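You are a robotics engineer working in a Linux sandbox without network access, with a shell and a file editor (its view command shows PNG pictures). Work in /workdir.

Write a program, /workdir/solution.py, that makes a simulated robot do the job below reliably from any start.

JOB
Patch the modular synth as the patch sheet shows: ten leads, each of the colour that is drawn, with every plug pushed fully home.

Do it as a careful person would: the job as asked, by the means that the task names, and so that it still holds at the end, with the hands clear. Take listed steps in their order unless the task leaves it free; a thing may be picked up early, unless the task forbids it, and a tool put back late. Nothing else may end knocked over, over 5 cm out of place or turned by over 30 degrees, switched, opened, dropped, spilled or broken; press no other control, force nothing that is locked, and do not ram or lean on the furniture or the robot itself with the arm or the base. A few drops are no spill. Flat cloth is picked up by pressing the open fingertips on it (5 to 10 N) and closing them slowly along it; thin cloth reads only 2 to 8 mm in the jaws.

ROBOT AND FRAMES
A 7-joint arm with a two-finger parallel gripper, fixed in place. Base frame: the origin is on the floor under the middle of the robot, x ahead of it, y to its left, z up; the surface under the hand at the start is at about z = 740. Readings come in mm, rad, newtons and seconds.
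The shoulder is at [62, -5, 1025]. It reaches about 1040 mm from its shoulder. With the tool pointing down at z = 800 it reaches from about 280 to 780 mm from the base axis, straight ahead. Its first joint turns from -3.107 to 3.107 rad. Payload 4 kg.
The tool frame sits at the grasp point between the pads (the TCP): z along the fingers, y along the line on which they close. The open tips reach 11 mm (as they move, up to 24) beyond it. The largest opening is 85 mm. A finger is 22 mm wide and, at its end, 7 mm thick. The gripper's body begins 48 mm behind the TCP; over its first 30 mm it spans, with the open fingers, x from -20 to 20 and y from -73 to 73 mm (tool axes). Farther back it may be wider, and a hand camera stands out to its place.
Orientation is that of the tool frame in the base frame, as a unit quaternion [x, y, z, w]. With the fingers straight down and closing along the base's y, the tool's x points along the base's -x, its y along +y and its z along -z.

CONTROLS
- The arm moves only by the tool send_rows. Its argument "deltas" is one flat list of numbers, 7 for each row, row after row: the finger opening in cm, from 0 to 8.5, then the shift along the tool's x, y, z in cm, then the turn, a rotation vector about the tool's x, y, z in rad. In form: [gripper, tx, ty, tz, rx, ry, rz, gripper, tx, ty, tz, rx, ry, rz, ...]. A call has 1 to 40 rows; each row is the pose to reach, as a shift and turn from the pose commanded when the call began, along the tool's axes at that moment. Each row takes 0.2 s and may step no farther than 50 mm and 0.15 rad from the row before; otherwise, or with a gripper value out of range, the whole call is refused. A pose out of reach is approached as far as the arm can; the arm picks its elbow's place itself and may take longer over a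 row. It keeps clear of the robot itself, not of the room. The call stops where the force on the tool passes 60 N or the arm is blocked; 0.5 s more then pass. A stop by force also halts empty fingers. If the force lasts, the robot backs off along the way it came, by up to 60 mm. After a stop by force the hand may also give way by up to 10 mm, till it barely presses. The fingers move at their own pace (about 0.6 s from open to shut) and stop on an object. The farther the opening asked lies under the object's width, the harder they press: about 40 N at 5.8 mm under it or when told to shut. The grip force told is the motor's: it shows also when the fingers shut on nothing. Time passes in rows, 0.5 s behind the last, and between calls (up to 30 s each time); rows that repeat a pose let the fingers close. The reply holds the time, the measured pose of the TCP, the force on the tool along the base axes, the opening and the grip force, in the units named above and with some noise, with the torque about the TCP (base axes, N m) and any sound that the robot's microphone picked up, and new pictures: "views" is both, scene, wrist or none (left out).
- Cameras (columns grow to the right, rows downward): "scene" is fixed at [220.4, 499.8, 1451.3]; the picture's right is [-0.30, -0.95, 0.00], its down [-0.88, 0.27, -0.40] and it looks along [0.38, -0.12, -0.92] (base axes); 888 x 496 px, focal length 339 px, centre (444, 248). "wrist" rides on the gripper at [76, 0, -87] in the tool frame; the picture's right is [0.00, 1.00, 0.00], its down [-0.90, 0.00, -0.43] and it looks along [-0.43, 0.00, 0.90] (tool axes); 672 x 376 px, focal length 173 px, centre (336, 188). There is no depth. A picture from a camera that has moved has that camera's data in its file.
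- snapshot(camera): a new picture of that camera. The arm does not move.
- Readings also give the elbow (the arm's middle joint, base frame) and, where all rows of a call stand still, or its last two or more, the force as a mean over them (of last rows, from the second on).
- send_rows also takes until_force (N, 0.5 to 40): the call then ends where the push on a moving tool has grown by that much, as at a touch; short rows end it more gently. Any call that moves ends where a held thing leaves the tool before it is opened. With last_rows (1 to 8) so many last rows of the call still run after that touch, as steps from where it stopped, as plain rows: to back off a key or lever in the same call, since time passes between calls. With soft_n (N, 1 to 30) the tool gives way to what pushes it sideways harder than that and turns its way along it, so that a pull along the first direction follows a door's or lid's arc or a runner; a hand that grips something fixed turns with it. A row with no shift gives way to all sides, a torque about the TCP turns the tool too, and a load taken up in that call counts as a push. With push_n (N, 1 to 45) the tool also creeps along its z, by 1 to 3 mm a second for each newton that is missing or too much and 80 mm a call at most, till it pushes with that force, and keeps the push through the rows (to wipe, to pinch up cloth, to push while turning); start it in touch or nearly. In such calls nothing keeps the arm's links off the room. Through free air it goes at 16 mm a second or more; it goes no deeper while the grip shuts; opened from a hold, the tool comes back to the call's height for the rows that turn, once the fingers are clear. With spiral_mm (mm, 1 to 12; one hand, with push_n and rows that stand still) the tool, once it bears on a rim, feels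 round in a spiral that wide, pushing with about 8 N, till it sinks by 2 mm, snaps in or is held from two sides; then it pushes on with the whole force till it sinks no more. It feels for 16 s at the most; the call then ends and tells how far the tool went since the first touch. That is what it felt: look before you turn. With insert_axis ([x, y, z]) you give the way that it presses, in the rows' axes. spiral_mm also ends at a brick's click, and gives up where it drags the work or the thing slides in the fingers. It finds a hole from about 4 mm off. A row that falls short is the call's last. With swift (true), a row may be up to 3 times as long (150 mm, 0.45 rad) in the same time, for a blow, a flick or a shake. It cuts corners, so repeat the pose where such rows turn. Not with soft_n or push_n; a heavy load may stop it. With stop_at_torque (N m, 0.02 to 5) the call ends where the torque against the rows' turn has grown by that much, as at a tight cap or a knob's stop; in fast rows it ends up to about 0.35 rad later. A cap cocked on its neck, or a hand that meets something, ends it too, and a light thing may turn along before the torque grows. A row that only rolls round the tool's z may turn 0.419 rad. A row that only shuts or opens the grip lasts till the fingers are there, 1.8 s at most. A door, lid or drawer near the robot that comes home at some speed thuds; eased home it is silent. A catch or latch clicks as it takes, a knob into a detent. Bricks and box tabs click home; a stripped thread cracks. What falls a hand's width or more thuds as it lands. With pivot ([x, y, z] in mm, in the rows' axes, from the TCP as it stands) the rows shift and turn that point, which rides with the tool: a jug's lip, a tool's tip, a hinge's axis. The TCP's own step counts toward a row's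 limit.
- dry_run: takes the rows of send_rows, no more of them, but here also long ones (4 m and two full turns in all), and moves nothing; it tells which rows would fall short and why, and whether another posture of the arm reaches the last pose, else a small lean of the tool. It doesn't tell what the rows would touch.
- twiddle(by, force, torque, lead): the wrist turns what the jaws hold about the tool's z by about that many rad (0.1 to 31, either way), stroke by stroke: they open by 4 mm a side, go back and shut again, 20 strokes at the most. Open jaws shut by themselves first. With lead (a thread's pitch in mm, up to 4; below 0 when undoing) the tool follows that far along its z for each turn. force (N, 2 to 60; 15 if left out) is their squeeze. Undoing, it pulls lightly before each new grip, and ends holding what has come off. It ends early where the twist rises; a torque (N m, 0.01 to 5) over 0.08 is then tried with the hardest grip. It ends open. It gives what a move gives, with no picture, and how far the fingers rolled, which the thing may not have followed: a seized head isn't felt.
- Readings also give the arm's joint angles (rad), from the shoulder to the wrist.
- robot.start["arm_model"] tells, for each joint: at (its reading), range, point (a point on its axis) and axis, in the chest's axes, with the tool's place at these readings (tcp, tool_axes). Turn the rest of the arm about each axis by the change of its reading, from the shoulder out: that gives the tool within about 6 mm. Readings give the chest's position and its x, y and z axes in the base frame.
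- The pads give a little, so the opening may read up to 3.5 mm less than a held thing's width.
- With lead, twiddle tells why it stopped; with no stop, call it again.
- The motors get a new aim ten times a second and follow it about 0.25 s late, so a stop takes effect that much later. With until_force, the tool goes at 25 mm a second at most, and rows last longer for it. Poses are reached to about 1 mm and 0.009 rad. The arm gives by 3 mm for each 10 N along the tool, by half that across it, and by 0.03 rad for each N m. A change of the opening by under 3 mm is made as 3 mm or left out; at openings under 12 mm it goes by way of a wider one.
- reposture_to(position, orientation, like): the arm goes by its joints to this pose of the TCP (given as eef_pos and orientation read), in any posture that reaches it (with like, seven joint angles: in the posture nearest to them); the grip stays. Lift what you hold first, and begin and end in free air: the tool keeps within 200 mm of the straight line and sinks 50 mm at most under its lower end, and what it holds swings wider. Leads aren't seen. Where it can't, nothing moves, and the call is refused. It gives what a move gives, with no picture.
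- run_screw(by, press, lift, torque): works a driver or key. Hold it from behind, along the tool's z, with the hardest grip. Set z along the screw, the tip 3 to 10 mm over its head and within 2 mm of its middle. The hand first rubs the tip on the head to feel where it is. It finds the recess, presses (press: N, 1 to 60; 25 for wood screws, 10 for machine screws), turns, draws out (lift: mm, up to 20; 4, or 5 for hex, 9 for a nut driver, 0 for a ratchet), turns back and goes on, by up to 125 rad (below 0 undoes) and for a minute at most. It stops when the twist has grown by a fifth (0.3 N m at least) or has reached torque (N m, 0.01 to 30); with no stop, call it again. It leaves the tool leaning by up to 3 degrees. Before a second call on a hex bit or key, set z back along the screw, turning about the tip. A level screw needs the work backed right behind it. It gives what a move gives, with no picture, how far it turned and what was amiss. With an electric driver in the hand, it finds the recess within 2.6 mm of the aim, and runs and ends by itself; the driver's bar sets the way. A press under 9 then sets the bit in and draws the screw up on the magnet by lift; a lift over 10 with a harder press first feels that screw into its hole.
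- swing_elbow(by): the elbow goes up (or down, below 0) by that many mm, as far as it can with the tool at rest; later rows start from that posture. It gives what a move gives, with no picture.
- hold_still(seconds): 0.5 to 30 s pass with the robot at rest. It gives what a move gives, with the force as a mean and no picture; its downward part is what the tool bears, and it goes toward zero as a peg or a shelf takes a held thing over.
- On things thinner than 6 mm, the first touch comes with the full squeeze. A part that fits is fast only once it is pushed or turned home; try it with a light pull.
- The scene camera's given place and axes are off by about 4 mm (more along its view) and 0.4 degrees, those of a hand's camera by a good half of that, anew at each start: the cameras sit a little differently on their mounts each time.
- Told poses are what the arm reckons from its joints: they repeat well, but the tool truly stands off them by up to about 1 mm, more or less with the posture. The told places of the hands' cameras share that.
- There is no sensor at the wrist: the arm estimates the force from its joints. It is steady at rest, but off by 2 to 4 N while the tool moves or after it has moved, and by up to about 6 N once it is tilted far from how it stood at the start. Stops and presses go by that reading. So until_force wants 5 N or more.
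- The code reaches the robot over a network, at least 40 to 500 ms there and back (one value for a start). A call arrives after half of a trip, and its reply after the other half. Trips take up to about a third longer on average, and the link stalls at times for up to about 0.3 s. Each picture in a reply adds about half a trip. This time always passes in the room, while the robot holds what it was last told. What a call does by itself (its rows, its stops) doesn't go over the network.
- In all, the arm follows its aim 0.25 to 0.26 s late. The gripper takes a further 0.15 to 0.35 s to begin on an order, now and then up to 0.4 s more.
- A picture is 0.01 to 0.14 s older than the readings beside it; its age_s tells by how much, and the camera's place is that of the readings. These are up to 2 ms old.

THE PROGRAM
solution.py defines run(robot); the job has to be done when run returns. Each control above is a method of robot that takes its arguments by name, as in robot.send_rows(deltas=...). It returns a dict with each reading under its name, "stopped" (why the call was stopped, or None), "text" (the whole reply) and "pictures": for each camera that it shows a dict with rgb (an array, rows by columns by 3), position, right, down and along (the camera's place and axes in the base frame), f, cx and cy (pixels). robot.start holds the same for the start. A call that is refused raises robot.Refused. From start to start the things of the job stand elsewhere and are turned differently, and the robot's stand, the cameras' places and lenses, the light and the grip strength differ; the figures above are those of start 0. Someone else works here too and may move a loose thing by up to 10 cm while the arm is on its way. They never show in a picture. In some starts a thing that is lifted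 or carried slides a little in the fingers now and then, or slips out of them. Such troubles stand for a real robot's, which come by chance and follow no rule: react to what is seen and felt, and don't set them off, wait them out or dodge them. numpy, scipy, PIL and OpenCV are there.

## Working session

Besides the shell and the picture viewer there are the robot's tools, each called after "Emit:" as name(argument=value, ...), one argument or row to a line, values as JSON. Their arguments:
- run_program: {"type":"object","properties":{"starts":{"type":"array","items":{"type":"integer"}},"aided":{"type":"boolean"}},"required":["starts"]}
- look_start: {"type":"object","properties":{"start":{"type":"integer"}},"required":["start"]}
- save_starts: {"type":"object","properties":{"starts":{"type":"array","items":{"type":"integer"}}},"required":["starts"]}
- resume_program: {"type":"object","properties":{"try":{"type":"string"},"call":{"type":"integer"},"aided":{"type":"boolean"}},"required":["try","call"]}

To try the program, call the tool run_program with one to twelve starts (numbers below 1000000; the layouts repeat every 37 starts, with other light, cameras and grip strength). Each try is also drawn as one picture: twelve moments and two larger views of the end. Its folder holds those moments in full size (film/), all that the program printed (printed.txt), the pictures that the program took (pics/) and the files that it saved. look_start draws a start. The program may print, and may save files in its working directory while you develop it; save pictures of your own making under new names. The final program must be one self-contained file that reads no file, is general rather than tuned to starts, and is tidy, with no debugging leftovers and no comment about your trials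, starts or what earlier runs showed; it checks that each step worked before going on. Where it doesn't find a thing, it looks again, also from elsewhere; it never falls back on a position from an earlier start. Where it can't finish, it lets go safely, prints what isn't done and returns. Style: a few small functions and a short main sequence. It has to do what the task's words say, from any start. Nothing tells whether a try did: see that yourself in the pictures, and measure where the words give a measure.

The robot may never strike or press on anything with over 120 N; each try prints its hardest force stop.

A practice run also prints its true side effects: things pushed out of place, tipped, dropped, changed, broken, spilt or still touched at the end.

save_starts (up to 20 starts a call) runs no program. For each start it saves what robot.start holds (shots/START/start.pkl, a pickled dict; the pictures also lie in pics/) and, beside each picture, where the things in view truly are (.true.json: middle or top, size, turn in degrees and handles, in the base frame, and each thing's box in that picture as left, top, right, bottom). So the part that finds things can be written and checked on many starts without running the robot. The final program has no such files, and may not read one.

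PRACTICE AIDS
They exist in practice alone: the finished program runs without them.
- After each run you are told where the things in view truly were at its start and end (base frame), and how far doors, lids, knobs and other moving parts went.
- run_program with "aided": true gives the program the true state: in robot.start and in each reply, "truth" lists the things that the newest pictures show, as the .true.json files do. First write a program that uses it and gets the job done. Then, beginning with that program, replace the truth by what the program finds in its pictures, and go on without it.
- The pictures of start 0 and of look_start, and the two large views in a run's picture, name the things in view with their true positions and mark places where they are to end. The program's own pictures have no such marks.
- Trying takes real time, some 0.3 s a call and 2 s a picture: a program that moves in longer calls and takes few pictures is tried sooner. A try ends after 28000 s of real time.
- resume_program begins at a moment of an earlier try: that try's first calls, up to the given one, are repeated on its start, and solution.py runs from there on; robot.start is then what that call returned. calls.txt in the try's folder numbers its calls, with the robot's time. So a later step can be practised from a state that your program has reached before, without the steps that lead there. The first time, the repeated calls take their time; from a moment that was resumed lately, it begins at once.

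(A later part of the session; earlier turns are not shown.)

```bash
cd /workdir; cat src/40_synth.py src/50_plugs.py src/55_cords.py
```

```text
# ---------------------------------------------------------------- finding the synth

def tones(rgb):
    """Brightness and two colour differences, as logarithms."""
    r, g, b = np.moveaxis(np.log(np.asarray(rgb, np.float32) + 12), -1, 0)
    return np.stack([0.12 * (r + g + b), r - g, b - g], -1)


def panel_pattern():
    """Points on the synth's front and the tones that they show, without their mean."""
    spots = [(60 * m - 150 + a, up, MODULE_TINTS[m]) for m in range(6) for a in (-20, 0, 20) for up in (-12, 24, 50)]
    spots += [(a, up, (45, 48, 42)) for a in range(-150, 151, 30) for up in (-30, 113)]
    spots += [(a, up, (115, 75, 45)) for a in (-186, 186) for up in (0, 40, 80)]
    across, up, colours = zip(*spots)
    pattern = tones(colours) - tones(colours).mean(0)
    return on_panel(across, up), pattern / np.linalg.norm(pattern)


def spot_synth(views):
    """The work frame, to a few mm, at which the panel's pattern best fits views of the base frame."""
    points, pattern = panel_pattern()
    images = [cv2.GaussianBlur(tones(view.rgb), (0, 0), 1.2) for view in views]

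    def best_at(places, yaw):
        spread, score = apply(upright(0, 0, TABLE_Z, yaw), points) + np.pad(places, ((0, 0), (0, 1)))[:, None], 0
        for view, image in zip(views, images):
            seen = view.sample(image, spread)
            seen -= seen.mean(1, keepdims=True)
            score = score + np.maximum((seen * pattern).sum((1, 2)) / (np.linalg.norm(seen, axis=(1, 2)) + 0.2), 0) ** 2
        return score.max(), *places[score.argmax()], yaw

    grid = np.mgrid[-200:900:16, -800:900:16].reshape(2, -1).T
    grid = grid[np.hypot(*grid.T) < 900]
    rough = sorted(best_at(grid[grid @ [np.cos(yaw), np.sin(yaw)] > 350], yaw) for yaw in deg(np.arange(-90, 91, 5)))
    near = np.mgrid[-14:15:2, -14:15:2].reshape(2, -1).T
    score, x, y, yaw = max(best_at(near + (x, y), yaw + turn) for _, x, y, yaw in rough[-4:] for turn in deg(np.arange(-4, 5)))
    return upright(x, y, TABLE_Z, yaw) if score > 0.4 else None


def align_jacks(views):
    """The small shift and turn of the work frame that lays the jack rows on dark spots."""
    shifts = np.mgrid[-28:28.1:1.5, -16:16.1:1.5, 0:1].reshape(3, -1).T
    greys = [np.log(view.rgb.astype(np.float32).mean(2) + 12) for view in views]
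    spots = [np.clip(cv2.GaussianBlur(grey, (0, 0), 5) - cv2.GaussianBlur(grey, (0, 0), 1.5), 0, 0.5) for grey in greys]
    tried = []
    for yaw in deg(np.arange(-5, 5.1, 0.5)):
        points = apply(upright(0, 0, 0, yaw), [jack_at(jack) for jack in JACKS]) + shifts[:, None]
        score = sum(np.sqrt(view.sample(image, points)).sum(1) for view, image in zip(views, spots))
        tried.append((score.max(), *shifts[score.argmax()], yaw))
    return upright(*max(tried)[1:])


def jack_marks(view, jacks, reach):
    """(jack, pixel) for the empty jacks that the view shows within reach of where they should be."""
    grid = np.arange(-reach - 7, reach + 7.01, 0.25)
    across, up = np.meshgrid(grid, grid)
    radius = np.hypot(*np.mgrid[-6:6.01:0.25, -6:6.01:0.25])
    hole, rim = ((radius < 2.2) / np.sum(radius < 2.2), (radius > 5) * (radius < 6) / np.sum((radius > 5) * (radius < 6)))
    grey, marks = view.rgb.astype(np.float32).mean(2), []
    for jack in jacks:
        patch = view.sample(grey, jack_at(jack) + across[..., None] * ACROSS + up[..., None] * SLOPE)
        contrast = cv2.filter2D(patch, -1, rim - hole) * (np.hypot(across, up) <= reach)
        i, j = np.unravel_index(contrast.argmax(), patch.shape)
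        spot = patch[i - 24:i + 25, j - 24:j + 25]
        if contrast[i, j] <= 0 or spot.shape != radius.shape:
            continue
        around, darkest = spot[rim > 0], spot[hole > 0].min()
        if around.min() < 0.78 * around.mean() or darkest > 0.8 * around.mean() or around.mean() < 0.6 * np.percentile(grey, 90):
            continue
        weight = np.maximum(darkest + 0.4 * (around.mean() - darkest) - spot, 0) * (radius < 4)
        a, b = ((weight * g[i - 24:i + 25, j - 24:j + 25]).sum() / weight.sum() for g in (across, up))
        marks.append((jack, view.pixels(jack_at(jack) + a * ACROSS + b * SLOPE)))
    return marks


def fit_synth(views, jacks, start, mount, slack):
    """The work frame and the hand camera's mount that fit the empty jacks seen, or None."""
    def frames(x):
        return start @ upright(*x[:4]), mount @ rigid(Rotation.from_rotvec(x[7:]).as_matrix(), x[4:7])

    def misses(x):
        off = [view.settle(*frames(x)).pixels(points) - pixels for view, points, pixels in seen]
        return np.r_[np.concatenate(off).ravel(), np.r_[x[2] / 0.7, x[4:7] / 2, x[7:] / 0.004] / slack]

    x = np.zeros(10)
    for reach in (6.0, 3.0, 1.5):
        found = [(view, jack_marks(view.settle(*frames(x)), jacks, reach)) for view in views]
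        seen = [(view, np.array([jack_at(j) for j, _ in marks]), np.array([p for _, p in marks])) for view, marks in found if marks]
        if sum(len(points) for _, points, _ in seen) < 6:
            return None
        fit = least_squares(misses, x, loss="soft_l1", f_scale=0.3)
        x = fit.x
    log("fit", x.round(3)[:4 if slack < 1 else 10] * ([1, 1, 1, 165] if slack < 1 else 1), len(fit.fun) // 2 - 3, np.median(np.abs(fit.fun[:-7])).round(2))  #DEV
    return frames(x) if np.median(np.abs(fit.fun[:-7])) < 0.5 else None


# ---------------------------------------------------------------- finding plugs

def paint(view, colour):
    """How much each pixel looks like the colour of a lead, from 0 to about 1."""
    if colour not in view.paints:
        rgb = cv2.GaussianBlur(view.rgb.astype(np.float32), (0, 0), 0.6) / view.grey.astype(np.float32)
        level = rgb.mean(2)
        chroma = (rgb - level[..., None]) / (level[..., None] + 0.15)
        strength = np.linalg.norm(chroma, axis=2)
        if colour == "white":
            ground = cv2.medianBlur(np.clip(level * 90, 1, 255).astype(np.uint8), 35) / np.float32(90)
            amount = np.clip((level / np.maximum(ground, 0.6) - 1.02) / 0.22, 0, 1) * np.clip(2.5 - strength / 0.08, 0, 1)
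        else:
            hue = np.array(LEAD_TINTS[colour], np.float32) - np.mean(LEAD_TINTS[colour])
            hue = hue / (np.mean(LEAD_TINTS[colour]) + 0.15)
            along = chroma @ unit(hue)
            aside = np.sqrt(np.maximum(strength ** 2 - along ** 2, 0))
            amount = np.clip((along - 4 * np.maximum(aside - 0.04 - 0.16 * along, 0)) / np.linalg.norm(hue), 0, 1.1)
        view.paints[colour] = amount.astype(np.float32)
    return view.paints[colour]


def outline():
    """Points just in and just outside a plug's outline, as factors of five vectors, and their weights."""
    edges = [(u, r, 0, 0, 1) for u, r in PROFILE] + [(HALF_BODY, r, np.sqrt(30 - r * r), 1, 0) for r in (2.8, 3.4, 4.0)]
    points = np.array([(1, u, side * (r + out * gap * across), bulge, out * gap * ahead, -out)
                       for u, r, bulge, ahead, across in edges
                       for side in (-1, 1) for gap in (0.8, 1.9, 3.0) for out in (-1, 1) if r - gap * across > 0], np.float32)
    return points[:, :5].T.copy(), 2 * points[:, 5] / len(points)


def likeness(view, colour, middles, axes, shape=outline()):
    """How well plugs with these middles and axes fit the view: about 0.7 at best."""
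    middles, axes = (middles - view.place[:3, 3]) @ view.place[:3, :3], axes @ view.place[:3, :3]
    sight = unit(middles)
    facing = (axes * sight).sum(1, keepdims=True)
    ahead = unit(axes - facing * sight)
    vectors = np.stack([middles, axes, np.cross(ahead, sight), np.abs(facing) * ahead, ahead]).T.astype(np.float32)
    x, y, z = vectors @ shape[0]
    scale = np.float32(view.f) / np.maximum(z, 1)
    seen = cv2.remap(paint(view, colour), x * scale + np.float32(view.centre[0]), y * scale + np.float32(view.centre[1]), cv2.INTER_LINEAR)
    return seen @ shape[1]


def heading(yaw, pitch=0.0):
    return np.stack([np.cos(yaw) * np.cos(pitch), np.sin(yaw) * np.cos(pitch), -np.sin(pitch) + 0 * yaw], -1)


def resting_height(pitch):
    dip = np.sin(pitch)
    return np.maximum(PLUG_RADIUS * np.cos(pitch) + HALF_BODY * np.abs(dip), 1.7 + TIP * dip)


def climb(score, crowd, spread, rounds=14):
    """The best of a crowd of guesses after some rounds of ever smaller changes, and its score."""
    rng = np.random.default_rng(0)
    for k in range(rounds):
        best = crowd[np.argsort(-score(crowd))[:max(4, 24 - 3 * k)]]
        children = best[rng.integers(len(best), size=200)] + rng.normal(size=(200, len(spread))) * spread * 0.8 ** k
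        crowd = np.vstack([best, best.mean(0), children])
    scores = score(crowd)
    return crowd[scores.argmax()], scores.max()


def fit_plug(views, colour, seed, eye):
    """The plug (x, y, z, yaw, pitch) near the sight line from eye to seed, and how well it fits."""
    def score(plugs):
        lift = plugs[:, 2] - resting_height(plugs[:, 4])
        fits = np.sort([likeness(view, colour, plugs[:, :3], heading(*plugs[:, 3:].T)) for view in views], 0)
        fit = np.average(fits, 0, [0.25 if len(views) > 2 else 1] + [1] * (len(views) - 1))
        return fit - 0.002 * np.sqrt(np.abs(lift) + 1) - 0.02 * np.maximum(-1 - lift, 0) - 0.04 * plugs[:, 4] ** 2

    rng, n = np.random.default_rng(1), 900
    rise = 45 * rng.random(n) ** 4 * (len(views) > 1)
    places = seed + np.outer(rise, (eye - seed) / (eye - seed)[2]) + rng.normal(size=(n, 3)) * (2.5, 2.5, 0)
    crowd = np.column_stack([places, rng.uniform(-np.pi, np.pi, n), rng.normal(size=n) * rise / 60])
    found = climb(score, crowd, np.array([2, 2, 1.5, 0.15, 0.12]), 8)[0]
    flipped = np.r_[found[:3] - 4 * heading(*found[3:]), found[3] + np.pi, -found[4]]
    return max((climb(score, plug[None], np.array([2, 2, 1.5, 0.1, 0.12])) for plug in (found, flipped)), key=lambda pair: pair[1])


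def on_synth(points, margin=0.0):
    return (np.abs(points[..., 1]) < 192 + margin) & (points[..., 0] > -21 - margin)


def blobs(view, colour):
    """Places just over the table at which the view shows something shaped like a plug."""
    grid = np.moveaxis(np.mgrid[-330:200:2, -660:440:2, 6:7][..., 0], 0, -1).astype(float)
    image = view.sample(paint(view, colour), grid)
    blob = cv2.GaussianBlur(image, (0, 0), 2) - cv2.GaussianBlur(image, (0, 0), 8)
    peaks = (blob == cv2.dilate(blob, np.ones((7, 7)))) & (blob > 0.17) & ~on_synth(grid)
    nudges = np.mgrid[-2:3:2, -2:3:2, 0:1, 0:2 * np.pi:np.pi / 12].reshape(4, -1).T
    return [place for place in grid[peaks] if view.shows(place)
            and likeness(view, colour, place + nudges[:, :3], heading(nudges[:, 3])).max() > 0.33]


def find_plugs(views, colour, near=None, within=np.inf):
    """The loose plugs of one colour that the views agree on, best fit first."""
    found = []
    for view in views:
        for seed in blobs(view, colour):
            known = any(np.linalg.norm(view.pixels(plug[:3]) - view.pixels(seed)) < 6 for plug in found)
            if known or near is not None and np.linalg.norm(seed - near[:3]) > within:
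                continue
            witnesses = sorted((other for other in views if other.shows(seed)), key=lambda other: np.linalg.norm(other.place[:3, 3] - seed))
            plug, fit = fit_plug(witnesses[:4], colour, seed, view.place[:3, 3])
            if fit > 0.3 and not on_synth(plug[:3]):
                found.append(np.r_[plug, fit])
    plugs = []
    for plug in sorted(found, key=lambda plug: -plug[5]):
        if all(np.linalg.norm(plug[:3] - other[:3]) > 10 for other in plugs):
            plugs.append(plug)
    return plugs


def strands(view, colour):
    """The thin lines of a colour in the view, and where the fingers do not hide them."""
    if (colour, "thin") not in view.paints:
        thin = cv2.GaussianBlur(cv2.morphologyEx(paint(view, colour), cv2.MORPH_TOPHAT, np.ones((19, 19))), (0, 0), 1.0)
        free = view.past_fingers(np.dstack(np.indices(thin.shape)[::-1]))
        view.paints[colour, "thin"] = np.dstack([np.sqrt(np.clip(thin, 0, 0.7)), free]).astype(np.float32)
    return view.paints[colour, "thin"]


def trace_cord(views, colour, jack, length):
    """Points along the cord that leaves a filled jack: the smooth line that the views best agree on."""
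    rng = np.random.default_rng(0)
    paths, scores = jack_at(jack, (24, 30))[None], np.zeros(1)
    for _ in range(length // 6):
        parents = rng.integers(len(paths), size=3000)
        before = unit(paths[parents, -1] - paths[parents, -2])
        after = unit(before + 0.22 * rng.normal(size=before.shape))
        points = paths[parents, -1] + 6 * after
        seen, free = np.moveaxis([view.sample(strands(view, colour), points) for view in views], -1, 0)
        weights = free / [np.linalg.norm(points - view.place[:3, 3], axis=1) for view in views]
        agreement = ((weights * seen).sum(0) / (weights.sum(0) + 0.002)) ** 2
        gains = scores[parents] + agreement - 0.5 * (1 - (before * after).sum(1)) - (points[:, 2] < 0)
        order = np.argsort(-gains)
        distinct = np.unique(np.round(points[order] / 1.5) @ (1, 1e3, 1e6), return_index=True)[1]
        best = order[np.sort(distinct)[:200]]
        paths, scores = np.concatenate([paths[parents[best]], points[best, None]], 1), gains[best]
    return paths[0]
```

```bash
cd /workdir; cat src/60_plan.py
```

```text
# ---------------------------------------------------------------- planning

def room_gap(points):
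    """How far points are from the table, the synth with its knobs, the sheet and the walls."""
    x, y, z = np.moveaxis(points, -1, 0)
    up, out = (points - JACK_Z * UP) @ SLOPE, (points - JACK_Z * UP) @ NORMAL
    knobs = np.max([out - 16, np.abs(up - 76) - 9, np.abs(y) - 175], 0)
    sheet = np.max([0.87 * (65 - x) + 0.5 * z, 110 - x, np.abs(y) - 250, z - 360], 0)
    return np.min([z, synth_gap(points), knobs, sheet, 375 - y, 320 - x], 0)


def cramp(arm, poses):
    """How near the poses bring the arm to folding up, to its full stretch or to a straight wrist, where it swings about."""
    frames = matrix(np.atleast_2d(poses))
    span = frames[:, :3, 3] - WRIST * frames[:, :3, 2] - arm.shoulder
    reach, left = np.linalg.norm(span, axis=1, keepdims=True), unit(np.cross(UP, span))
    along = (UPPER_ARM ** 2 - FOREARM ** 2 + reach ** 2) / (2 * reach)
    forearm = unit(span - along * unit(span) - np.sqrt(np.maximum(UPPER_ARM ** 2 - along ** 2, 0)) * np.cross(unit(span), left))
    back, aside = ((frames[:, :3, 2] * way).sum(1) for way in (np.cross(left, forearm), left))
    return max(370 - reach.min(), 0) ** 2 / 550 + max(reach.max() - 715, 0) / 2 + max(0.5 - np.hypot(np.maximum(back, 0), aside).min(), 0) ** 2 / 0.005


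def is_free(arm, poses):
    """Whether at all these poses the hand is clear of the room and the plugs in jacks, and the arm not too cramped."""
    balls, radii = carried(poses, HAND_BALLS[:, :3]), HAND_BALLS[:, 3]
    return (np.all(room_gap(balls) > radii) and cramp(arm, poses) < 9
            and np.all(arm.plugs.query(balls, distance_upper_bound=70)[0] > radii + PLUG_RADIUS))


def brushing(arm, poses):
    """How deep the hand would reach into cords in the air; the fingers, which can hook them, count most."""
    gaps = arm.cords.query(carried(poses, HAND_BALLS[:, :3]), distance_upper_bound=70)[0] - HAND_BALLS[:, 3]
    return (np.maximum(10 - gaps, 0) * np.where(HAND_BALLS[:, 2] > -40, 1, 0.12)).sum()


def strains(arm, paths):
    """For each path, how awkward the postures along it would be; infinite where the arm fails or meets the room."""
    paths = [[arm.pose, *between([arm.pose, *path], 45.0, 0.16)] for path in paths]
    q, to_work, total = np.tile(arm.q, (len(paths), 1)), np.linalg.inv(arm.work), 0
    for step in range(max(map(len, paths))):
        q, joints, miss = arm.joints.towards(q, arm.work @ matrix(np.array([path[min(step, len(path) - 1)] for path in paths])))
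        shoulder, elbow, wrist = apply(to_work, joints[:, [1, 3, 5]]).transpose(1, 0, 2)
        strain = 3 * np.maximum(elbow_aside(shoulder, elbow, wrist) - 70, 0) + 400 * np.maximum(np.abs(q[:, 4]) - 1.7, 0)
        clear = room_gap(np.linspace(elbow, wrist, 4)).min(0) > 50
        total = total + np.where((miss < 10) & (clear | (step < 2)), strain, np.inf) / 30
    return total + strain


def rank(arm, paths, tether=None):
    """(cost, path) for the few best of the paths that are clear, by length, cords brushed and postures."""
    priced, here = {}, arm.pose
    for path in paths:
        poses = np.array([here, *between([here, *path], 20.0, 0.2)])
        slack = tether is None or np.linalg.norm(poses[:, :3] - tether, axis=1).max() < max(260, np.linalg.norm(here[:3] - tether) + 5)
        if slack and is_free(arm, poses[min(2, len(poses) - 1):]):
            length = np.linalg.norm(np.diff(poses, axis=0) * (1, 1, 1, 100, 100, 100), axis=1).sum()
            priced[round(length + 8 * brushing(arm, poses) + 300 * cramp(arm, poses))] = path
    costs = [cost for cost in sorted(priced) if cost < min(priced) + 500][:40]
    totals = costs + strains(arm, [priced[cost] for cost in costs]) if costs else []
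    return [(totals[k], priced[costs[k]]) for k in np.argsort(totals)[:3] if totals[k] < np.inf]


def routes(arm, *ends, heights=(70, 130, 170, HIGH, 260), tether=None):
    """The best ways up, across and down to the ends."""
    def gate(pose, top, style, front):
        turn = np.r_[pose[3], pose[4:] * style] if style is not None else np.r_[arm.bearing(pose), 0, abs(pose[5])]
        x = min(pose[0], front)
        return [np.r_[x, pose[1:3], turn]] * int(x < pose[0]) + [np.r_[x, pose[1], max(top, pose[2] - 40), turn]]

    choices = itertools.product(heights, (1, 0.5, 0, None), (np.inf, -175), (np.inf, -175))
    ways = [[]] + [gate(arm.pose, top, style, out) + gate(ends[0], top, style, back)[::-1] for top, style, out, back in choices]
    return rank(arm, [way + list(ends) for way in ways], tether) if is_free(arm, ends) else []


def first_in_reach(arm, ranked):
    return next((path for _, path in ranked if arm.reaches(path)), None)


def best_option(arm, options, **limits):
    """Of options (cost, thing, ends), the thing and the way to its ends that are cheapest together, or None."""
    best = (np.inf, None)
    for cost, thing, ends in sorted(options, key=lambda option: option[0])[:20]:
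        if cost + 1 < best[0]:
            ranked = [(total, path) for total, path in routes(arm, *ends, **limits)[:2] if cost + total / 300 < best[0]]
            path = first_in_reach(arm, ranked)
            best = (cost + ranked[0][0] / 300, (thing, path)) if path else best
    return best[1]


def turned_round(plug):
    return np.r_[plug[:3], plug[3] + np.pi, -plug[4], plug[5:]]


def clutter(views, points):
    """How surely leads lie at each of the points, from 0 to 1."""
    seen = [np.where(view.past_fingers(view.pixels(points)), np.max([view.sample(paint(view, colour), points) for colour in LEAD_TINTS], 0), 1)
            for view in views]
    return np.clip(np.min(seen, 0) * 2.5 - 0.5, 0, 1)


def grasp_pose(plug, yaw, tilt, back=0.0):
    """The hand pose that takes a plug by the back half of its body, or so much farther back, as deep as the table allows."""
    pose = np.array([0, 0, 0, yaw, 0, tilt])
    turn, lean = matrix(pose)[:3, :3], np.clip((tilt + plug[4]) / deg(35), 0, 1)
    pose = shifted(pose, plug[:3] - (6.5 * lean + back) * heading(*plug[3:5]) - turn @ (-5 * lean, 0, 18 + abs(back) / 8))
    return shifted(pose, max(0.5 - apply(matrix(pose), FINGERTIPS)[:, 2].min(), 0) * UP)


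def hover(grasp):
    """The pose from which a grasp is looked at and entered."""
    return shifted(grasp, 14 * UP - 55 * matrix(grasp)[:3, 2])


def orbit(pose, plug, angle):
    """The pose swung round the level line through a plug."""
    turn = Rotation.from_rotvec(angle * heading(pose[3])).as_matrix()
    return pose_of(rigid(turn, plug[:3] - turn @ plug[:3]) @ matrix(pose), pose[3])


def crowding(views, grasp, opening):
    """How much of other leads lies where the fingers would come down or close."""
    grid = np.mgrid[-12:11:3, 8.5:opening / 2 + 7.6:1.5, 0:1].reshape(3, -1).T
    x, y, _ = apply(matrix(grasp), (-4, 0, 20))
    return clutter(views, apply(upright(x, y, 6, grasp[3]), np.vstack([grid, grid * (1, -1, 1)]))).sum() / 12


def plan_grasp(arm, plugs, views, urge):
    """The best grasp within reach on one of the plugs, those on the left first: (plug, opening), and the way down.

    The urge is how much is given for a grasp that will do for a jack: slanted, straight and on the plug's body.
    """
    options = []
    for plug, backwards, slant, skew, tail in itertools.product(plugs, (False, True), SLANTS, (0, 10, -10, 20, -20), (0, 27)):
        taken, bearing = turned_round(plug) if backwards else plug, arm.bearing(plug)
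        yaw = bearing + wrap(taken[3] + deg(skew) - bearing)
        grasp = grasp_pose(taken, yaw, deg(slant) - taken[4] * (not backwards), -tail if backwards else tail)
        way_in = [hover(grasp), shifted(grasp, 14 * UP), grasp]
        if abs(yaw - bearing) < deg(150) and not (tail and skew) and is_free(arm, way_in):
            fits = urge and slant >= LEAST_SLANT and not (backwards or tail or abs(skew) > 10)
            cost = (48 - slant) / 12 if fits else urge + abs(slant - 12) / 24 + backwards + tail / 9
            crowd, opening = min((4 * crowding(views, grasp, opening) + 0.6 * (opening < OPEN), opening) for opening in (OPEN, NARROW))
            cost += (skew / 7) ** 2 + crowd + brushing(arm, between([way_in[0], *way_in], 20.0)) / 4 - plug[1] / 25
            cost += 4 * sum(np.linalg.norm((grasp - other) * (1, 1, 1, 30, 30, 30)) < 12 for other in arm.failed_grasps)
            options.append((cost, (plug, opening), way_in))
    plan = best_option(arm, options)
    if not plan:
        raise Trouble("no way to take the plug")
    return plan


def lined_up(held, twist=0.0):
    """The hand's rotation that points the held plug into the panel, twisted about it, and its tip in the tool frame."""
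    middle, axis = held
    turn = matrix(np.array([0, 0, 0, 0, 0, np.arctan2(axis[2], axis[0]) - np.pi / 4]))[:3, :3]
    return Rotation.from_rotvec(twist * NORMAL).as_matrix() @ turn, middle + TIP * axis


def seat(grip, jack, out, aside=(0.0, 0.0)):
    """The hand pose that holds a lined-up plug over a jack, its tip this far out."""
    turn, tip = grip
    return pose_of(rigid(turn, jack_at(jack, out) + aside[0] * ACROSS + aside[1] * SLOPE - turn @ tip))


def lay_pose(arm, held, spot, raised=0.0):
    """The hand pose that lays the held plug at the spot (x, y, z, yaw, pitch), flat or with its tip raised by an angle."""
    middle, axis = held
    yaw = arm.bearing(spot) + wrap(spot[3] + np.pi * (axis[0] < 0) - arm.bearing(spot))
    pose = np.array([0, 0, 0, yaw, 0, np.arctan(axis[2] / axis[0]) + raised])
    pose = shifted(pose, spot[:3] + 20 * raised * UP - apply(matrix(pose), middle))
    return shifted(pose, max(0.5 - apply(matrix(pose), FINGERTIPS)[:, 2].min(), 0) * UP)


def retaking(arm, spot):
    """How awkward it would be to take a plug at this spot for a jack; infinite if it cannot be done."""
    poses = [pose for turn in (-0.15, 0.15) for grasp in [grasp_pose(spot, spot[3] + turn, deg(48))] for pose in (grasp, hover(grasp))]
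    return cramp(arm, poses) + brushing(arm, poses) / 8 if is_free(arm, poses) else np.inf


def plan_laying(arm, held, views, tether):
    """The way to a free spot at which the held plug can be laid down and then taken at a slant, its cord straight behind it."""
    here, options = apply(arm.hand, held[0]), []
    footprint = np.mgrid[-24:25:4, -16:17:4, 0:1].reshape(3, -1).T
    for x, y, yaw in itertools.product(range(-190, -60, 20), here[1] + np.arange(-200, 141, 20), deg(np.arange(-120, 106, 15))):
        spot = np.array([x, y, PLUG_RADIUS, yaw, 0])
        laid = lay_pose(arm, held, spot)
        ends = [shifted(laid, 14 * UP), laid, hover(laid)]
        cost = np.linalg.norm(spot[:2] - here[:2]) / 80 + abs(laid[3] - arm.pose[3])
        if tether is not None:
            away = spot[:3] - tether
            cost += abs(wrap(yaw - np.arctan2(away[1], away[0]))) + abs(np.linalg.norm(away) - 240) / 30 + 99 * (np.linalg.norm(away) > 250)
        if cost < 12 and abs(laid[3] - arm.bearing(spot)) < deg(135) and is_free(arm, ends):
            cost += retaking(arm, spot) + brushing(arm, ends) / 4
            options.append((cost + 8 * clutter(views, apply(upright(x, y, 3, yaw), footprint)).mean(), spot, ends))
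    plan = best_option(arm, options, heights=(50, 90, 130, 180), tether=tether)
    if not plan:
        raise Trouble("no place to lay the plug down")
    return plan[1][:-1]


def plan_ferry(arm, held, lane):
    """The way that lifts a lead clear of the table and lays it out along a lane, or None."""
    def aloft(x, y, reach):
        place = np.array([x, y, 365.0])
        tilt = np.arcsin(np.clip((np.linalg.norm((place - arm.shoulder)[:2]) - reach) / WRIST, 0, 0.8))
        return np.r_[place, arm.bearing(place), 0, tilt]

    backwards = held[1][0] < 0
    for far, raised, turn in itertools.product((80, 50, 20, -10), (0, 0.3, 0.6), (0.8, 0.6, -0.8)):
        spot = np.array([far - 260 * backwards, lane, PLUG_RADIUS, np.pi * backwards, 0])
        spot[3] += arm.bearing(spot) + turn
        laid, paths = lay_pose(arm, held, spot, raised), []
        if backwards or retaking(arm, spot) < 4:
            for reach in (370, 440, 510):
                across = [aloft(-165, y, reach) for y in np.linspace(arm.pose[1], lane, 4)]
                way = across[:4 - backwards] + [aloft(far, lane, reach)] * int(backwards) + [shifted(laid, 20 * UP), laid, hover(laid)]
                paths += [way, [np.r_[arm.pose[:2], 280, arm.pose[3:]], *way]]
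        path = first_in_reach(arm, rank(arm, paths))
        if path:
            return path[:-1]


def plan_carry(arm, held, jack, tether):
    """How to line the plug up, and the way to just over a jack: low to the lower row, from above to the upper row."""
    options = []
    for twist in (0, 15, -15, 30, -30):
        grip = lined_up(held, deg(twist))
        over = seat(grip, jack, 45 if jack[0] == LOWER else 25)
        for k, lead_in in enumerate([(-50, -35, 10), (-25, -10, 5)] if jack[0] == LOWER else [(-10, 0, 55), (-20, 0, 25), (-30, 0, 10)]):
            options.append((abs(twist) / 10 + k, grip, [shifted(over, lead_in), over, seat(grip, jack, 6), seat(grip, jack, -10)]))
    plan = best_option(arm, options, heights=(80, 110, 150, 185), tether=tether)
    if not plan:
        raise Trouble("no way to the jack")
    return plan[0], plan[1][:-1]
```

```bash
cd /workdir; cat src/70_moves.py src/80_job.py
```

```text
# ---------------------------------------------------------------- handling a plug

def travel(arm, pose, **options):
    """Goes to a pose by a way that is clear; None if there is none."""
    path = first_in_reach(arm, routes(arm, pose))
    return path and (arm.go(*path, **options) or path)


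def look_from(arm, poses):
    """The views from those of the poses that the arm can get to."""
    return [view for view in (travel(arm, pose, look=True) for pose in poses) if view]


def straighten(arm):
    """Undoes a swung-out elbow or a wound-up arm, which would cramp the next moves."""
    arm.opening = OPEN
    arm.raise_elbow(60)
    if abs(arm.q[4]) > 2 or abs(arm.q[2]) > 1.2 or arm.q[5] < 0:
        if travel(arm, pose_deg(*arm.shoulder[:2] + (480, 0), 300, 0, 35)):
            log("unwind", arm.q)  #DEV
            arm.unwind()
            log("unwound", arm.q)  #DEV


def locate_synth(arm, views):
    """Sets the work frame, the camera's mount and the table's colour, beginning with views from afar."""
    arm.work = spot_synth([view.settle(np.eye(4), np.eye(4)) for view in views])
    arm.yaw = arm.q[6]
    arm.go(pose_deg(-130, 0, 260, 75), opening=OPEN)
    views = look_from(arm, [pose_deg(-80, -60, 160, 80, 5), pose_deg(-40, -120, 160, 40, 30), pose_deg(-10, 0, 150, 0, 30),
                            pose_deg(-90, 0, 170, 0, 10), pose_deg(-40, 120, 160, -40, 30), pose_deg(-80, 60, 160, -80, 5)])
    frames = fit_synth(views, JACKS, arm.work @ align_jacks(views), arm.mount, 1.0)
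    if not frames:
        raise Trouble("the jacks were not found")
    arm.work, arm.mount = frames
    table = np.mgrid[-200:-40:5, -200:200:5, 0:1].reshape(3, -1).T
    arm.grey = np.median(views[3].settle(arm.work, arm.mount).sample(views[3].rgb, table), 0)


def measure_held(arm, view, colour, plug_middle, plug_axis):
    """The held plug's middle and axis in the tool frame, corrected by where the view shows it."""
    hand, aside = arm.hand, np.array([0, 1, 0])
    axis = unit(plug_axis * (1, 0, 1))

    def moved(x):
        return plug_middle * (1, 0, 1) + x[..., :1] * axis + x[..., 1:2] * aside, unit(axis + x[..., 2:] * aside)

    def score(x):
        middles, axes = moved(x)
        return likeness(view, colour, apply(hand, middles), axes @ hand[:3, :3].T) - 10 * x[:, 2] ** 2 - 0.001 * x[:, 0] ** 2

    x, fit = climb(score, np.outer(np.arange(-10, 11), (1, 0, 0)), np.array([1.5, 0.8, 0.03]))
    log("held", x, round(fit, 2), arm.width)  #DEV
    return moved(x * (fit > 0.3))


def close_on(arm, colour, plug):
    """Shuts the fingers on a plug and lifts it a little; returns its middle and axis in the tool frame."""
    arm.opening = 0
    arm.rows([arm.pose] * 2)
    if not 2.0 < arm.width < 12.2:
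        raise Trouble(f"the fingers closed to {arm.width} mm, not on one plug")
    to_tool = np.linalg.inv(arm.hand)
    view = arm.go(shifted(arm.pose, 14 * UP), hover(arm.pose), look=True)
    return measure_held(arm, view, colour, apply(to_tool, plug[:3]), to_tool[:3, :3] @ heading(*plug[3:5]))


def lower_to(arm, pose):
    """Comes down gently, and tells how far above the pose something under the hand has ended it."""
    arm.rows(between([arm.pose, pose], 2.5), until_force=6)
    log("lowered", bool(arm.reply["stopped"]), (arm.hand - matrix(pose))[:3, 3], arm.force)  #DEV
    return arm.hand[2, 3] - pose[2]


def look_closely(arm, colour, plugs, views, urge):
    """Goes to the handiest of the plugs and finds it again in views from above and both sides."""
    def harmless(pose):
        return (is_free(arm, pose) and cramp(arm, pose) < cramp(arm, path[-3]) + 3
                and brushing(arm, pose) < brushing(arm, path[-3]) + 4 and arm.reaches([pose]))

    (plug, _), path = plan_grasp(arm, plugs, views, urge)
    views = [arm.go(*path[:-2], opening=OPEN, look=True)]
    for side in (1, -1):
        poses = (orbit(path[-3], plug, side * angle) for angle in (0.4, 0.22))
        views += [arm.go(pose, look=True) for pose in itertools.islice(filter(harmless, poses), 1)]
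    arm.go(path[-3])
    found = [other for other in find_plugs(views, colour, plug, 30) if other[5] > 0.42]
    log("close", plug, len(views), *found)  #DEV
    if not found:
        raise Trouble("the plug is not where it was")
    plug = min(found, key=lambda other: np.linalg.norm(other[:3] - plug[:3]))
    if plug[2] < resting_height(plug[4]) + 5:
        plug[4] *= min(abs(plug[4]) / 0.2, 1)
        plug[2] = resting_height(plug[4])
    return plug, views


def pick(arm, colour, plugs, views, urge):
    """Takes one of the plugs and notes how it is held."""
    plug, views = look_closely(arm, colour, plugs, views, urge)
    (_, opening), path = plan_grasp(arm, [plug], views, urge)
    log("grasp", np.degrees([wrap(path[-1][3] - plug[3]), path[-1][5] + plug[4]]), round(brushing(arm, path[-3:])), round(10 * crowding(views, path[-1], opening)))  #DEV
    arm.failed_grasps.append(path[-1])
    arm.go(*path[:-1], opening=opening)
    if lower_to(arm, path[-1]) > 6:
        raise Trouble("something is under the fingers")
    arm.held = close_on(arm, colour, plug)
    arm.failed_grasps.pop()


def put_down(arm, path):
    """Lays the held plug on the table at the end of the path and backs off."""
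    arm.go(*path[:-1], step=35)
    lower_to(arm, path[-1])
    arm.go(opening=OPEN)
    arm.go(shifted(arm.pose, 14 * UP), shifted(arm.pose, 28 * UP - 30 * matrix(arm.pose)[:3, 2]))


def tip_offset(arm, grip, jack):
    """Where the held plug's tip is from the jack: across, up the panel and into it."""
    return np.array([ACROSS, SLOPE, -NORMAL]) @ (apply(arm.hand, grip[1]) - jack_at(jack))


def feel_for_jack(arm, grip, jack):
    """Pokes straight at the panel, in a widening pattern, till the pin goes in. Returns the aim."""
    pattern = [(1.3 * i, 1.5 * j + 0.75 * (i % 2)) for i in range(-2, 3) for j in range(-6, 7)]
    surface = 0.0
    for aside in sorted(pattern, key=lambda p: np.hypot(p[0] * 1.6, p[1]))[:30]:
        arm.go(shifted(arm.pose, (tip_offset(arm, grip, jack)[2] + 3 - surface) * NORMAL), seat(grip, jack, 3 - surface, aside))
        arm.rows([seat(grip, jack, out - surface, aside) for out in np.arange(1.5, -8.1, -1.2)], until_force=9)
        depth = tip_offset(arm, grip, jack)[2]
        log("poke", np.round(aside, 1), tip_offset(arm, grip, jack), round(arm.force @ NORMAL, 1), arm.reply["stopped"] is not None, arm.width)  #DEV
        if depth > surface + 3.5 and arm.width > 9 or "snap" in arm.sounds[-1]:
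            return aside
        if arm.width < 9 or depth > 3:
            raise Trouble("the plug slipped")
        surface = min(surface, depth)
    raise Trouble("the pin did not find the jack")


def push(arm, grip, jack, aside, force):
    """Pushes the plug in, eases off and opens the fingers. True if it snapped home."""
    if "snap" not in arm.sounds[-1]:
        depths = np.arange(tip_offset(arm, grip, jack)[2] + 1.5, 17 + 0.45 * force, 1.2)
        arm.rows([seat(grip, jack, -depth, aside) for depth in depths], until_force=force)
    log("push", tip_offset(arm, grip, jack), round(arm.force @ NORMAL, 1), arm.reply.get("heard"), arm.width)  #DEV
    snapped = "snap" in arm.sounds[-1]
    across, up, depth = tip_offset(arm, grip, jack)
    arm.go(seat(grip, jack, -depth, (across, up)))
    arm.go(opening=17)
    return snapped


def push_home(arm, grip, jack, aside):
    """Pushes the plug home, with a fresh grip if it sticks, and draws the fingers off. True if it snapped home."""
    snapped = push(arm, grip, jack, aside, 18)
    for force in (22, 28, 32):
        if not snapped:
            grip = grip[0], grip[1] * (1, 0, 1)
            arm.go(seat(grip, jack, -9))
            arm.go(arm.pose, arm.pose, opening=0)
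            if arm.width < 9:
                break
            snapped = push(arm, grip, jack, (0, 0), force)
    arm.go(shifted(arm.pose, 30 * UP), pose_deg(arm.pose[0] - 15, arm.pose[1], HIGH - 10, 0, 20), opening=17)
    return snapped

# ---------------------------------------------------------------- the job

PATCH = [("yellow", 2, 0), ("white", 3, 1), ("blue", 4, 2), ("blue", 5, 9), ("yellow", 6, 3),
         ("white", 7, 5), ("red", 8, 4), ("green", 9, 6), ("red", 10, 8), ("green", 11, 7)]


MATES = {jack: mate for _, lower, upper in PATCH for jack, mate in itertools.permutations([(LOWER, lower), (UPPER, upper)])}


class Job:
    """What is known of the leads: the jacks filled, and the latest views of the table."""

    def __init__(self, arm):
        self.arm, self.filled, self.views, self.cords, self.lanes, self.tether = arm, {}, [], {}, list(LANES), None

    def look_round(self):
        straighten(self.arm)
        self.views = look_from(self.arm, [pose_deg(x, y, HIGH, 0, 8) for x, y in LOOKOUTS[::1 if self.arm.pose[1] > -90 else -1]])

    def follow_synth(self):
        """Moves the work frame along if the synth has been shifted."""
        arm = self.arm
        frames = fit_synth(self.views, set(JACKS) - set(self.filled), arm.work, arm.mount, 0.01)
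        if not frames:
            log("RELOCATE")  #DEV
            locate_synth(arm, self.views)
            self.look_round()
        elif np.abs(apply(np.linalg.inv(arm.work) @ frames[0], np.outer((-1, 1), 165 * ACROSS)) - np.outer((-1, 1), 165 * ACROSS)).max() > 1.5:
            log("SHIFTED")  #DEV
            arm.work = frames[0]
        self.views = [view.settle(arm.work, arm.mount) for view in self.views]

    def survey(self):
        """Looks along the whole table, checks that the plugs are still in their jacks and maps the cords in the air."""
        arm = self.arm
        self.look_round()
        self.follow_synth()
        if any("pop" in sound for sound in arm.sounds):
            empty = [jack for view in self.views for jack, _ in jack_marks(view, self.filled, 1.5)]
            log("EMPTY", empty)  #DEV
            self.filled.pop(max(empty, key=empty.count, default=None), None)
        arm.sounds.clear()
        self.cords = {jack: trace_cord(self.views, colour, jack, LEAD_LENGTH // 2 if MATES[jack] in self.filled else LEAD_LENGTH)
                      for jack, colour in self.filled.items()}
        arm.cords = obstacles([point for cord in self.cords.values() for point in cord])
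        arm.plugs = obstacles([jack_at(jack, out) for jack in self.filled for out in (8, 22)])
        keep(self)  #DEV

    def loose(self, colour):
        """The best candidates for the plugs of a colour that are in no jack."""
        plugs = [plug for plug in find_plugs(self.views, colour) if plug[1] < 380 and -300 < plug[0] < 170]
        log("loose", colour, *[p[[0, 1, 2, 3, 5]].round(2) for p in plugs])  #DEV
        count = 2 * sum(patch[0] == colour for patch in PATCH) - list(self.filled.values()).count(colour)
        return [plug for plug in plugs[:count] if plug[5] > 0.55 * plugs[0][5]]

    def other_end(self, colour, mate):
        """The loose plug at the end of the cord from a filled jack; the last stretch of that cord is no obstacle."""
        self.arm.cords = obstacles([point for jack, cord in self.cords.items() for point in (cord[:-14] if jack == mate else cord)])
        end = self.cords[mate][-1]
        plugs = [plug for plug in self.loose(colour) if np.linalg.norm(plug[:3] - jack_at(mate, 30)) < LEAD_LENGTH + 15]
        log("end", end)  #DEV
        return sorted(plugs, key=lambda plug: np.linalg.norm(plug[:3] - end))[:1]

    def take(self, colour, plugs, urge):
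        if not plugs:
            raise Trouble(f"no {colour} plug is seen")
        pick(self.arm, colour, plugs, self.views, urge)

    def park(self, colour, plugs):
        """Carries a lead to a free lane on the right."""
        arm = self.arm
        self.take(colour, plugs, 0)
        for lane in self.lanes:
            path = plan_ferry(arm, arm.held, lane)
            if path:
                log("lane", lane)  #DEV
                self.lanes.remove(lane)
                return put_down(arm, path)
        raise Trouble("no way to a lane")

    def plug_in(self, colour, jack, urge):
        """Puts a plug into the jack, or lays it down so that it can be taken as the jack needs it."""
        arm, mate = self.arm, MATES[jack]
        self.tether = jack_at(mate, 30) if mate in self.filled else None
        self.take(colour, self.loose(colour) if self.tether is None else self.other_end(colour, mate), urge)
        middle, axis = arm.held
        if axis[0] < 0 or axis[2] < np.sin(deg(LEAST_SLANT)) or arm.width < 10 or middle[2] > 27:
            log("regrasp")  #DEV
            return put_down(arm, plan_laying(arm, arm.held, self.views, self.tether))
        grip, path = plan_carry(arm, arm.held, jack, self.tether)
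        arm.go(*path, step=30)
        if not push_home(arm, grip, jack, feel_for_jack(arm, grip, jack)):
            raise Trouble("the plug did not snap in")
        self.filled[jack] = colour

    def let_go(self):
        """Gets the hand empty and clear after a step that went wrong."""
        arm = self.arm
        with contextlib.suppress(Trouble):
            if synth_gap(apply(arm.hand, (0, 0, 20))) < 40:
                arm.go(shifted(arm.pose, 30 * NORMAL))
            if arm.held and arm.width > 2:
                put_down(arm, plan_laying(arm, arm.held, self.views, self.tether))
        with contextlib.suppress(Trouble):
            arm.go(opening=OPEN)
            arm.go(hover(arm.pose) if arm.pose[2] < 60 else arm.pose)

    def attempt(self, step, *arguments):
        """Tries a step, and then looks at what has come of it."""
        log("STEP", arguments[0], arguments[1] if step == self.plug_in else (2, len(self.lanes)), self.arm.q); checkpoint(self)  #DEV
        try:
            step(*arguments)
        except Trouble as trouble:
            log("TROUBLE", trouble)  #DEV
            self.let_go()
        self.survey()


def run(robot):
    arm = Arm(robot)
    job = Job(arm)
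    if not resumed(job):  #DEV
        locate_synth(arm, [View(picture) for picture in robot.start["pictures"].values()]); job.survey()  #DEV
    first_use = {}
    for colour, lower, _ in PATCH:
        first_use.setdefault(colour, jack_at((LOWER, lower))[1] + (-70 if first_use else 20))
    for colour in sorted(first_use, key=lambda colour: [patch[0] for patch in PATCH[::-1]].index(colour)):
        for _ in range(4):
            plugs = [plug for plug in job.loose(colour) if plug[1] > first_use[colour]]
            if plugs and job.lanes and not job.filled:
                job.attempt(job.park, colour, plugs)
            else:
                break
    steps = [step for colour, lower, upper in PATCH for step in ((colour, (LOWER, lower)), (colour, (UPPER, upper)))]
    steps.insert(15, steps.pop(7))
    for colour, jack in steps:
        for urge in (5, 8, 11, 5, 8, 11):
            if jack not in job.filled:
                job.attempt(job.plug_in, colour, jack, urge)
        if jack not in job.filled: return  #DEV
    log("DONE")  #DEV
```

View /workdir/runs/018_start3/film.png

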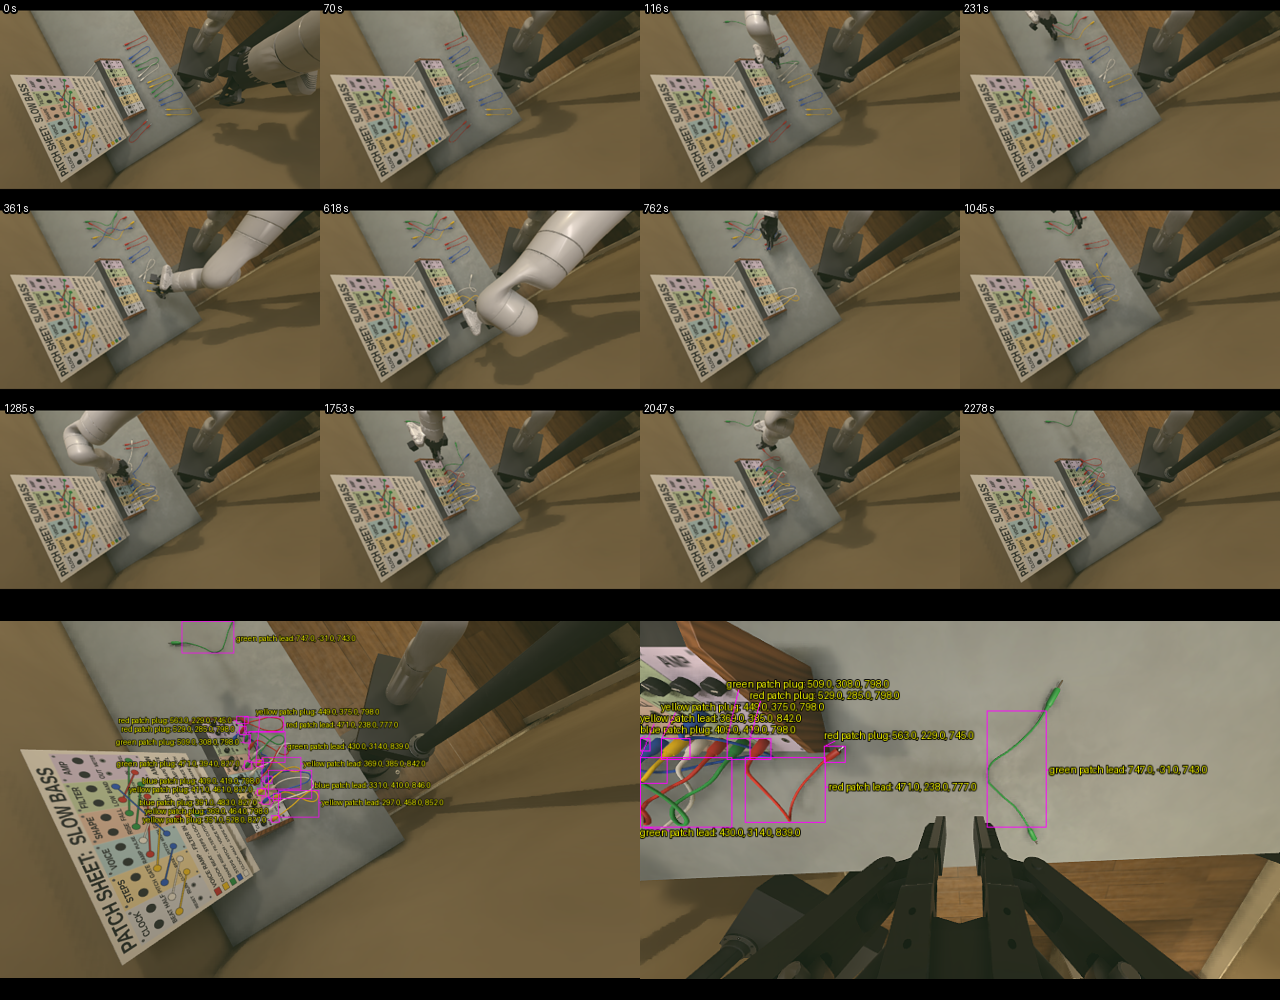

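```bash
cd /workdir; ls; cat rep.py; cat rp.py; cat build.py; cat fn.sh; cat t26.py; cat show.py
```

```text
S.pkl
base.py
build.py
coarse.pkl
cordlib.py
dev_head.py
e1.py
e2.py
e3.py
e4.py
exp.py
fit0.py
fn.sh
lib.py
m_e1.py
m_survey.py
m_x1.py
m_x2.py
mont.py
pics
pics.py
rep.py
rp.py
runs
shots
show.py
solution.py
src
src_v1
st.pkl
start0
sub.py
t1.py
t10.py
t11.py
t12.py
t13.py
t14.py
t15.py
t16.py
t17.py
t18.py
t19.py
t2.py
t20.py
t21.py
t22.py
t23.py
t24.py
t25.py
t26.py
t3.py
t4.py
t5.py
t6.py
t7.py
t8.py
t9.py
v
x1.pkl
import sys,re,glob
# compact report of runs: rep.py 013 [-v]
for d in sorted(glob.glob(f'/workdir/runs/{sys.argv[1]}*')):
    out=[];cur=None
    T=open(d+'/dbg.txt').read().split('\n')
    for l in T:
        m=re.match(r'\[(\d+) (\d+)s (\d+)r\] (\S+) ?(.*)',l)
        if not m: continue
        n,t,r,k,rest=m.groups()
        if k=='STEP':
            j=re.search(r'\((\d), (\d+)\)',rest); out.append(f"\n  {n}:{rest[0]}{'LUP'[int(j[1])]}{j[2]}"); 
        elif not out: continue
        elif k=='grasp': out.append(' g'+','.join(f'{float(x):.0f}' for x in re.findall(r'-?[\d.]+',rest)))
        elif k=='regrasp': out.append(' RG')
        elif k=='poke': out.append('.')
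        elif k=='push': v=re.findall(r'-?[\d.]+',rest); out.append(f' p({float(v[0]):.1f},{float(v[1]):.1f},{float(v[2]):.0f})')
        elif k=='HEARD' and rest!='snap': out.append(f' <{n}:{rest}>')
        elif k=='TROUBLE': out.append(f' !{n}:{rest[:38]}!')
        elif k in('EMPTY','SHIFTED','RELOCATE'): out.append(f' <{n}:{k}{rest}>')
        elif k=='DONE': out.append(' DONE')
        elif k=='Traceback': out.append(' CRASH '+T[-3][:100])
    s=''.join(out)
    if '-v' not in sys.argv:
        ls=s.split('\n'); s='\n'.join(l for l in ls if re.search(r'[!<]|\.\.\.|DONE|CRASH',l))
        s=f' steps {len(ls)-1} RG {"".join(ls).count("RG")}\n'+s
    print(d.split('/')[-1],f'{t}s {r}r',s)
from t15 import *
import re,lib
def replay(run,state):
    """job and arm at a STEP, on a robot that repeats the recorded replies (dry runs always pass)"""
    arm,job=at(run,state,state); L=load(run)
    cs=[i for i in range(state+1) if L[i][2].get('pictures')]
    T=open(f'runs/{run}/dbg.txt').read()
    job.views=[v for v in job.views if v.place[2,3]>270]
    class R:
        class Refused(Exception): pass
        n=state
        def dry_run(s,deltas): return {}
        def __getattr__(s,name):
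            def call(**kw):
                R.n+=1
                while L[R.n][0]=='dry_run': R.n+=1
                assert L[R.n][0]==name,(R.n,name,L[R.n][0]); return dec(L[R.n][2])
            return call
    arm.robot=R(); st=pickle.load(open(f'runs/{run}/state_{state}.pkl','rb')); arm.aim=st[1]['aim']
    m=re.search(rf'\[{state} .*STEP (\w+) \((\d), (\d+)\)',T)
    return arm,job,m[1],(int(m[2]),int(m[3]))
def why(arm,poses):
    balls, radii = carried(poses, HAND_BALLS[:, :3]), HAND_BALLS[:, 3]
    g=room_gap(balls)-radii; p=arm.plugs.query(balls, distance_upper_bound=70)[0]-radii-PLUG_RADIUS
    return f'room {g.min():.1f} {HAND_BALLS[g.min(0).argmin()]} plugs {p.min():.1f} {HAND_BALLS[p.min(0).argmin()]} cramp {cramp(arm,poses):.1f} brush {brushing(arm,poses):.0f}'
import os,sys,glob,re
def source(dev=True,main=None):
    fs=sorted(glob.glob('/workdir/src/*.py'))
    s=''.join(open(f).read() for f in fs)
    if not dev:
        return ''.join(l for l in s.splitlines(True) if '#DEV' not in l)
    s+='\n'+(open(main).read() if main else '')
    return s
if __name__=='__main__':
    if sys.argv[1]=='final': s=source(False)
    else: s=f'_RESUME={os.environ.get("RESUME")!r}\n'+open('dev_head.py').read()+source(True,sys.argv[2] if len(sys.argv)>2 else None)+'\n_run=run\ndef run(robot):\n    import traceback\n    try: _run(Rec(robot))\n    except Exception: log(traceback.format_exc()); print("CRASH")\n'
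    compile(s,'s','exec'); open('solution.py','w').write(s)
f () 
{ 
    awk -v a=$2 -v b=$3 '{n=substr($1,2)+0; if(n>=a&&n<=b)print}' runs/$1/dbg.txt | cut -c1-${4:-230}
}
from rp import *
for run,st,urge in (('018_start0',1099,8),('018_start3',1308,5),('018_start8',1110,5),('018_start8',1221,8)):
    arm,job,col,jack=replay(run,st)
    try: job.plug_in(col,jack,urge)
    except Trouble as e: print('T',e)
    print(arm.pose,arm.held,job.tether,np.linalg.norm(arm.pose[:3]-job.tether),why(arm,[arm.pose]))
    for tw in (0,-15,15):
        grip=lined_up(arm.held,deg(tw)); over=seat(grip,jack,25); ends=[shifted(over,(-10,0,55)),over,seat(grip,jack,6),seat(grip,jack,-10)]
        print(tw,why(arm,ends),len(routes(arm,*ends,heights=(80,110,150,185),tether=job.tether)),len(routes(arm,*ends,heights=(80,110,150,185))))
from lib import *
# show.py run cols scale items(12w,13s,...) ; item may be run/12w
L={}; ims=[]
for it in sys.argv[4:]:
    r=sys.argv[1]
    if '/' in it: r,it=it.split('/')
    if r not in L: L[r]=load(r)
    it,*crop=it.split(':')
    pics=dec(L[r][int(it[:-1])][2]).get('pictures') or {}
    k='wrist' if it[-1]=='w' else 'scene'
    if k not in pics: continue
    im=pics[k]['rgb'][...,::-1].copy()
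    if crop:
        c=list(map(int,crop[0].split(','))); im=cv2.resize(im[c[1]:c[3],c[0]:c[2]],None,fx=672/(c[2]-c[0]),fy=672/(c[2]-c[0]),interpolation=cv2.INTER_CUBIC)
    cv2.putText(im,r[4:]+' '+it,(5,18),0,.6,(255,0,255),2); ims.append(im)
mont(ims,int(sys.argv[2]),'v/a.png',float(sys.argv[3]))
```

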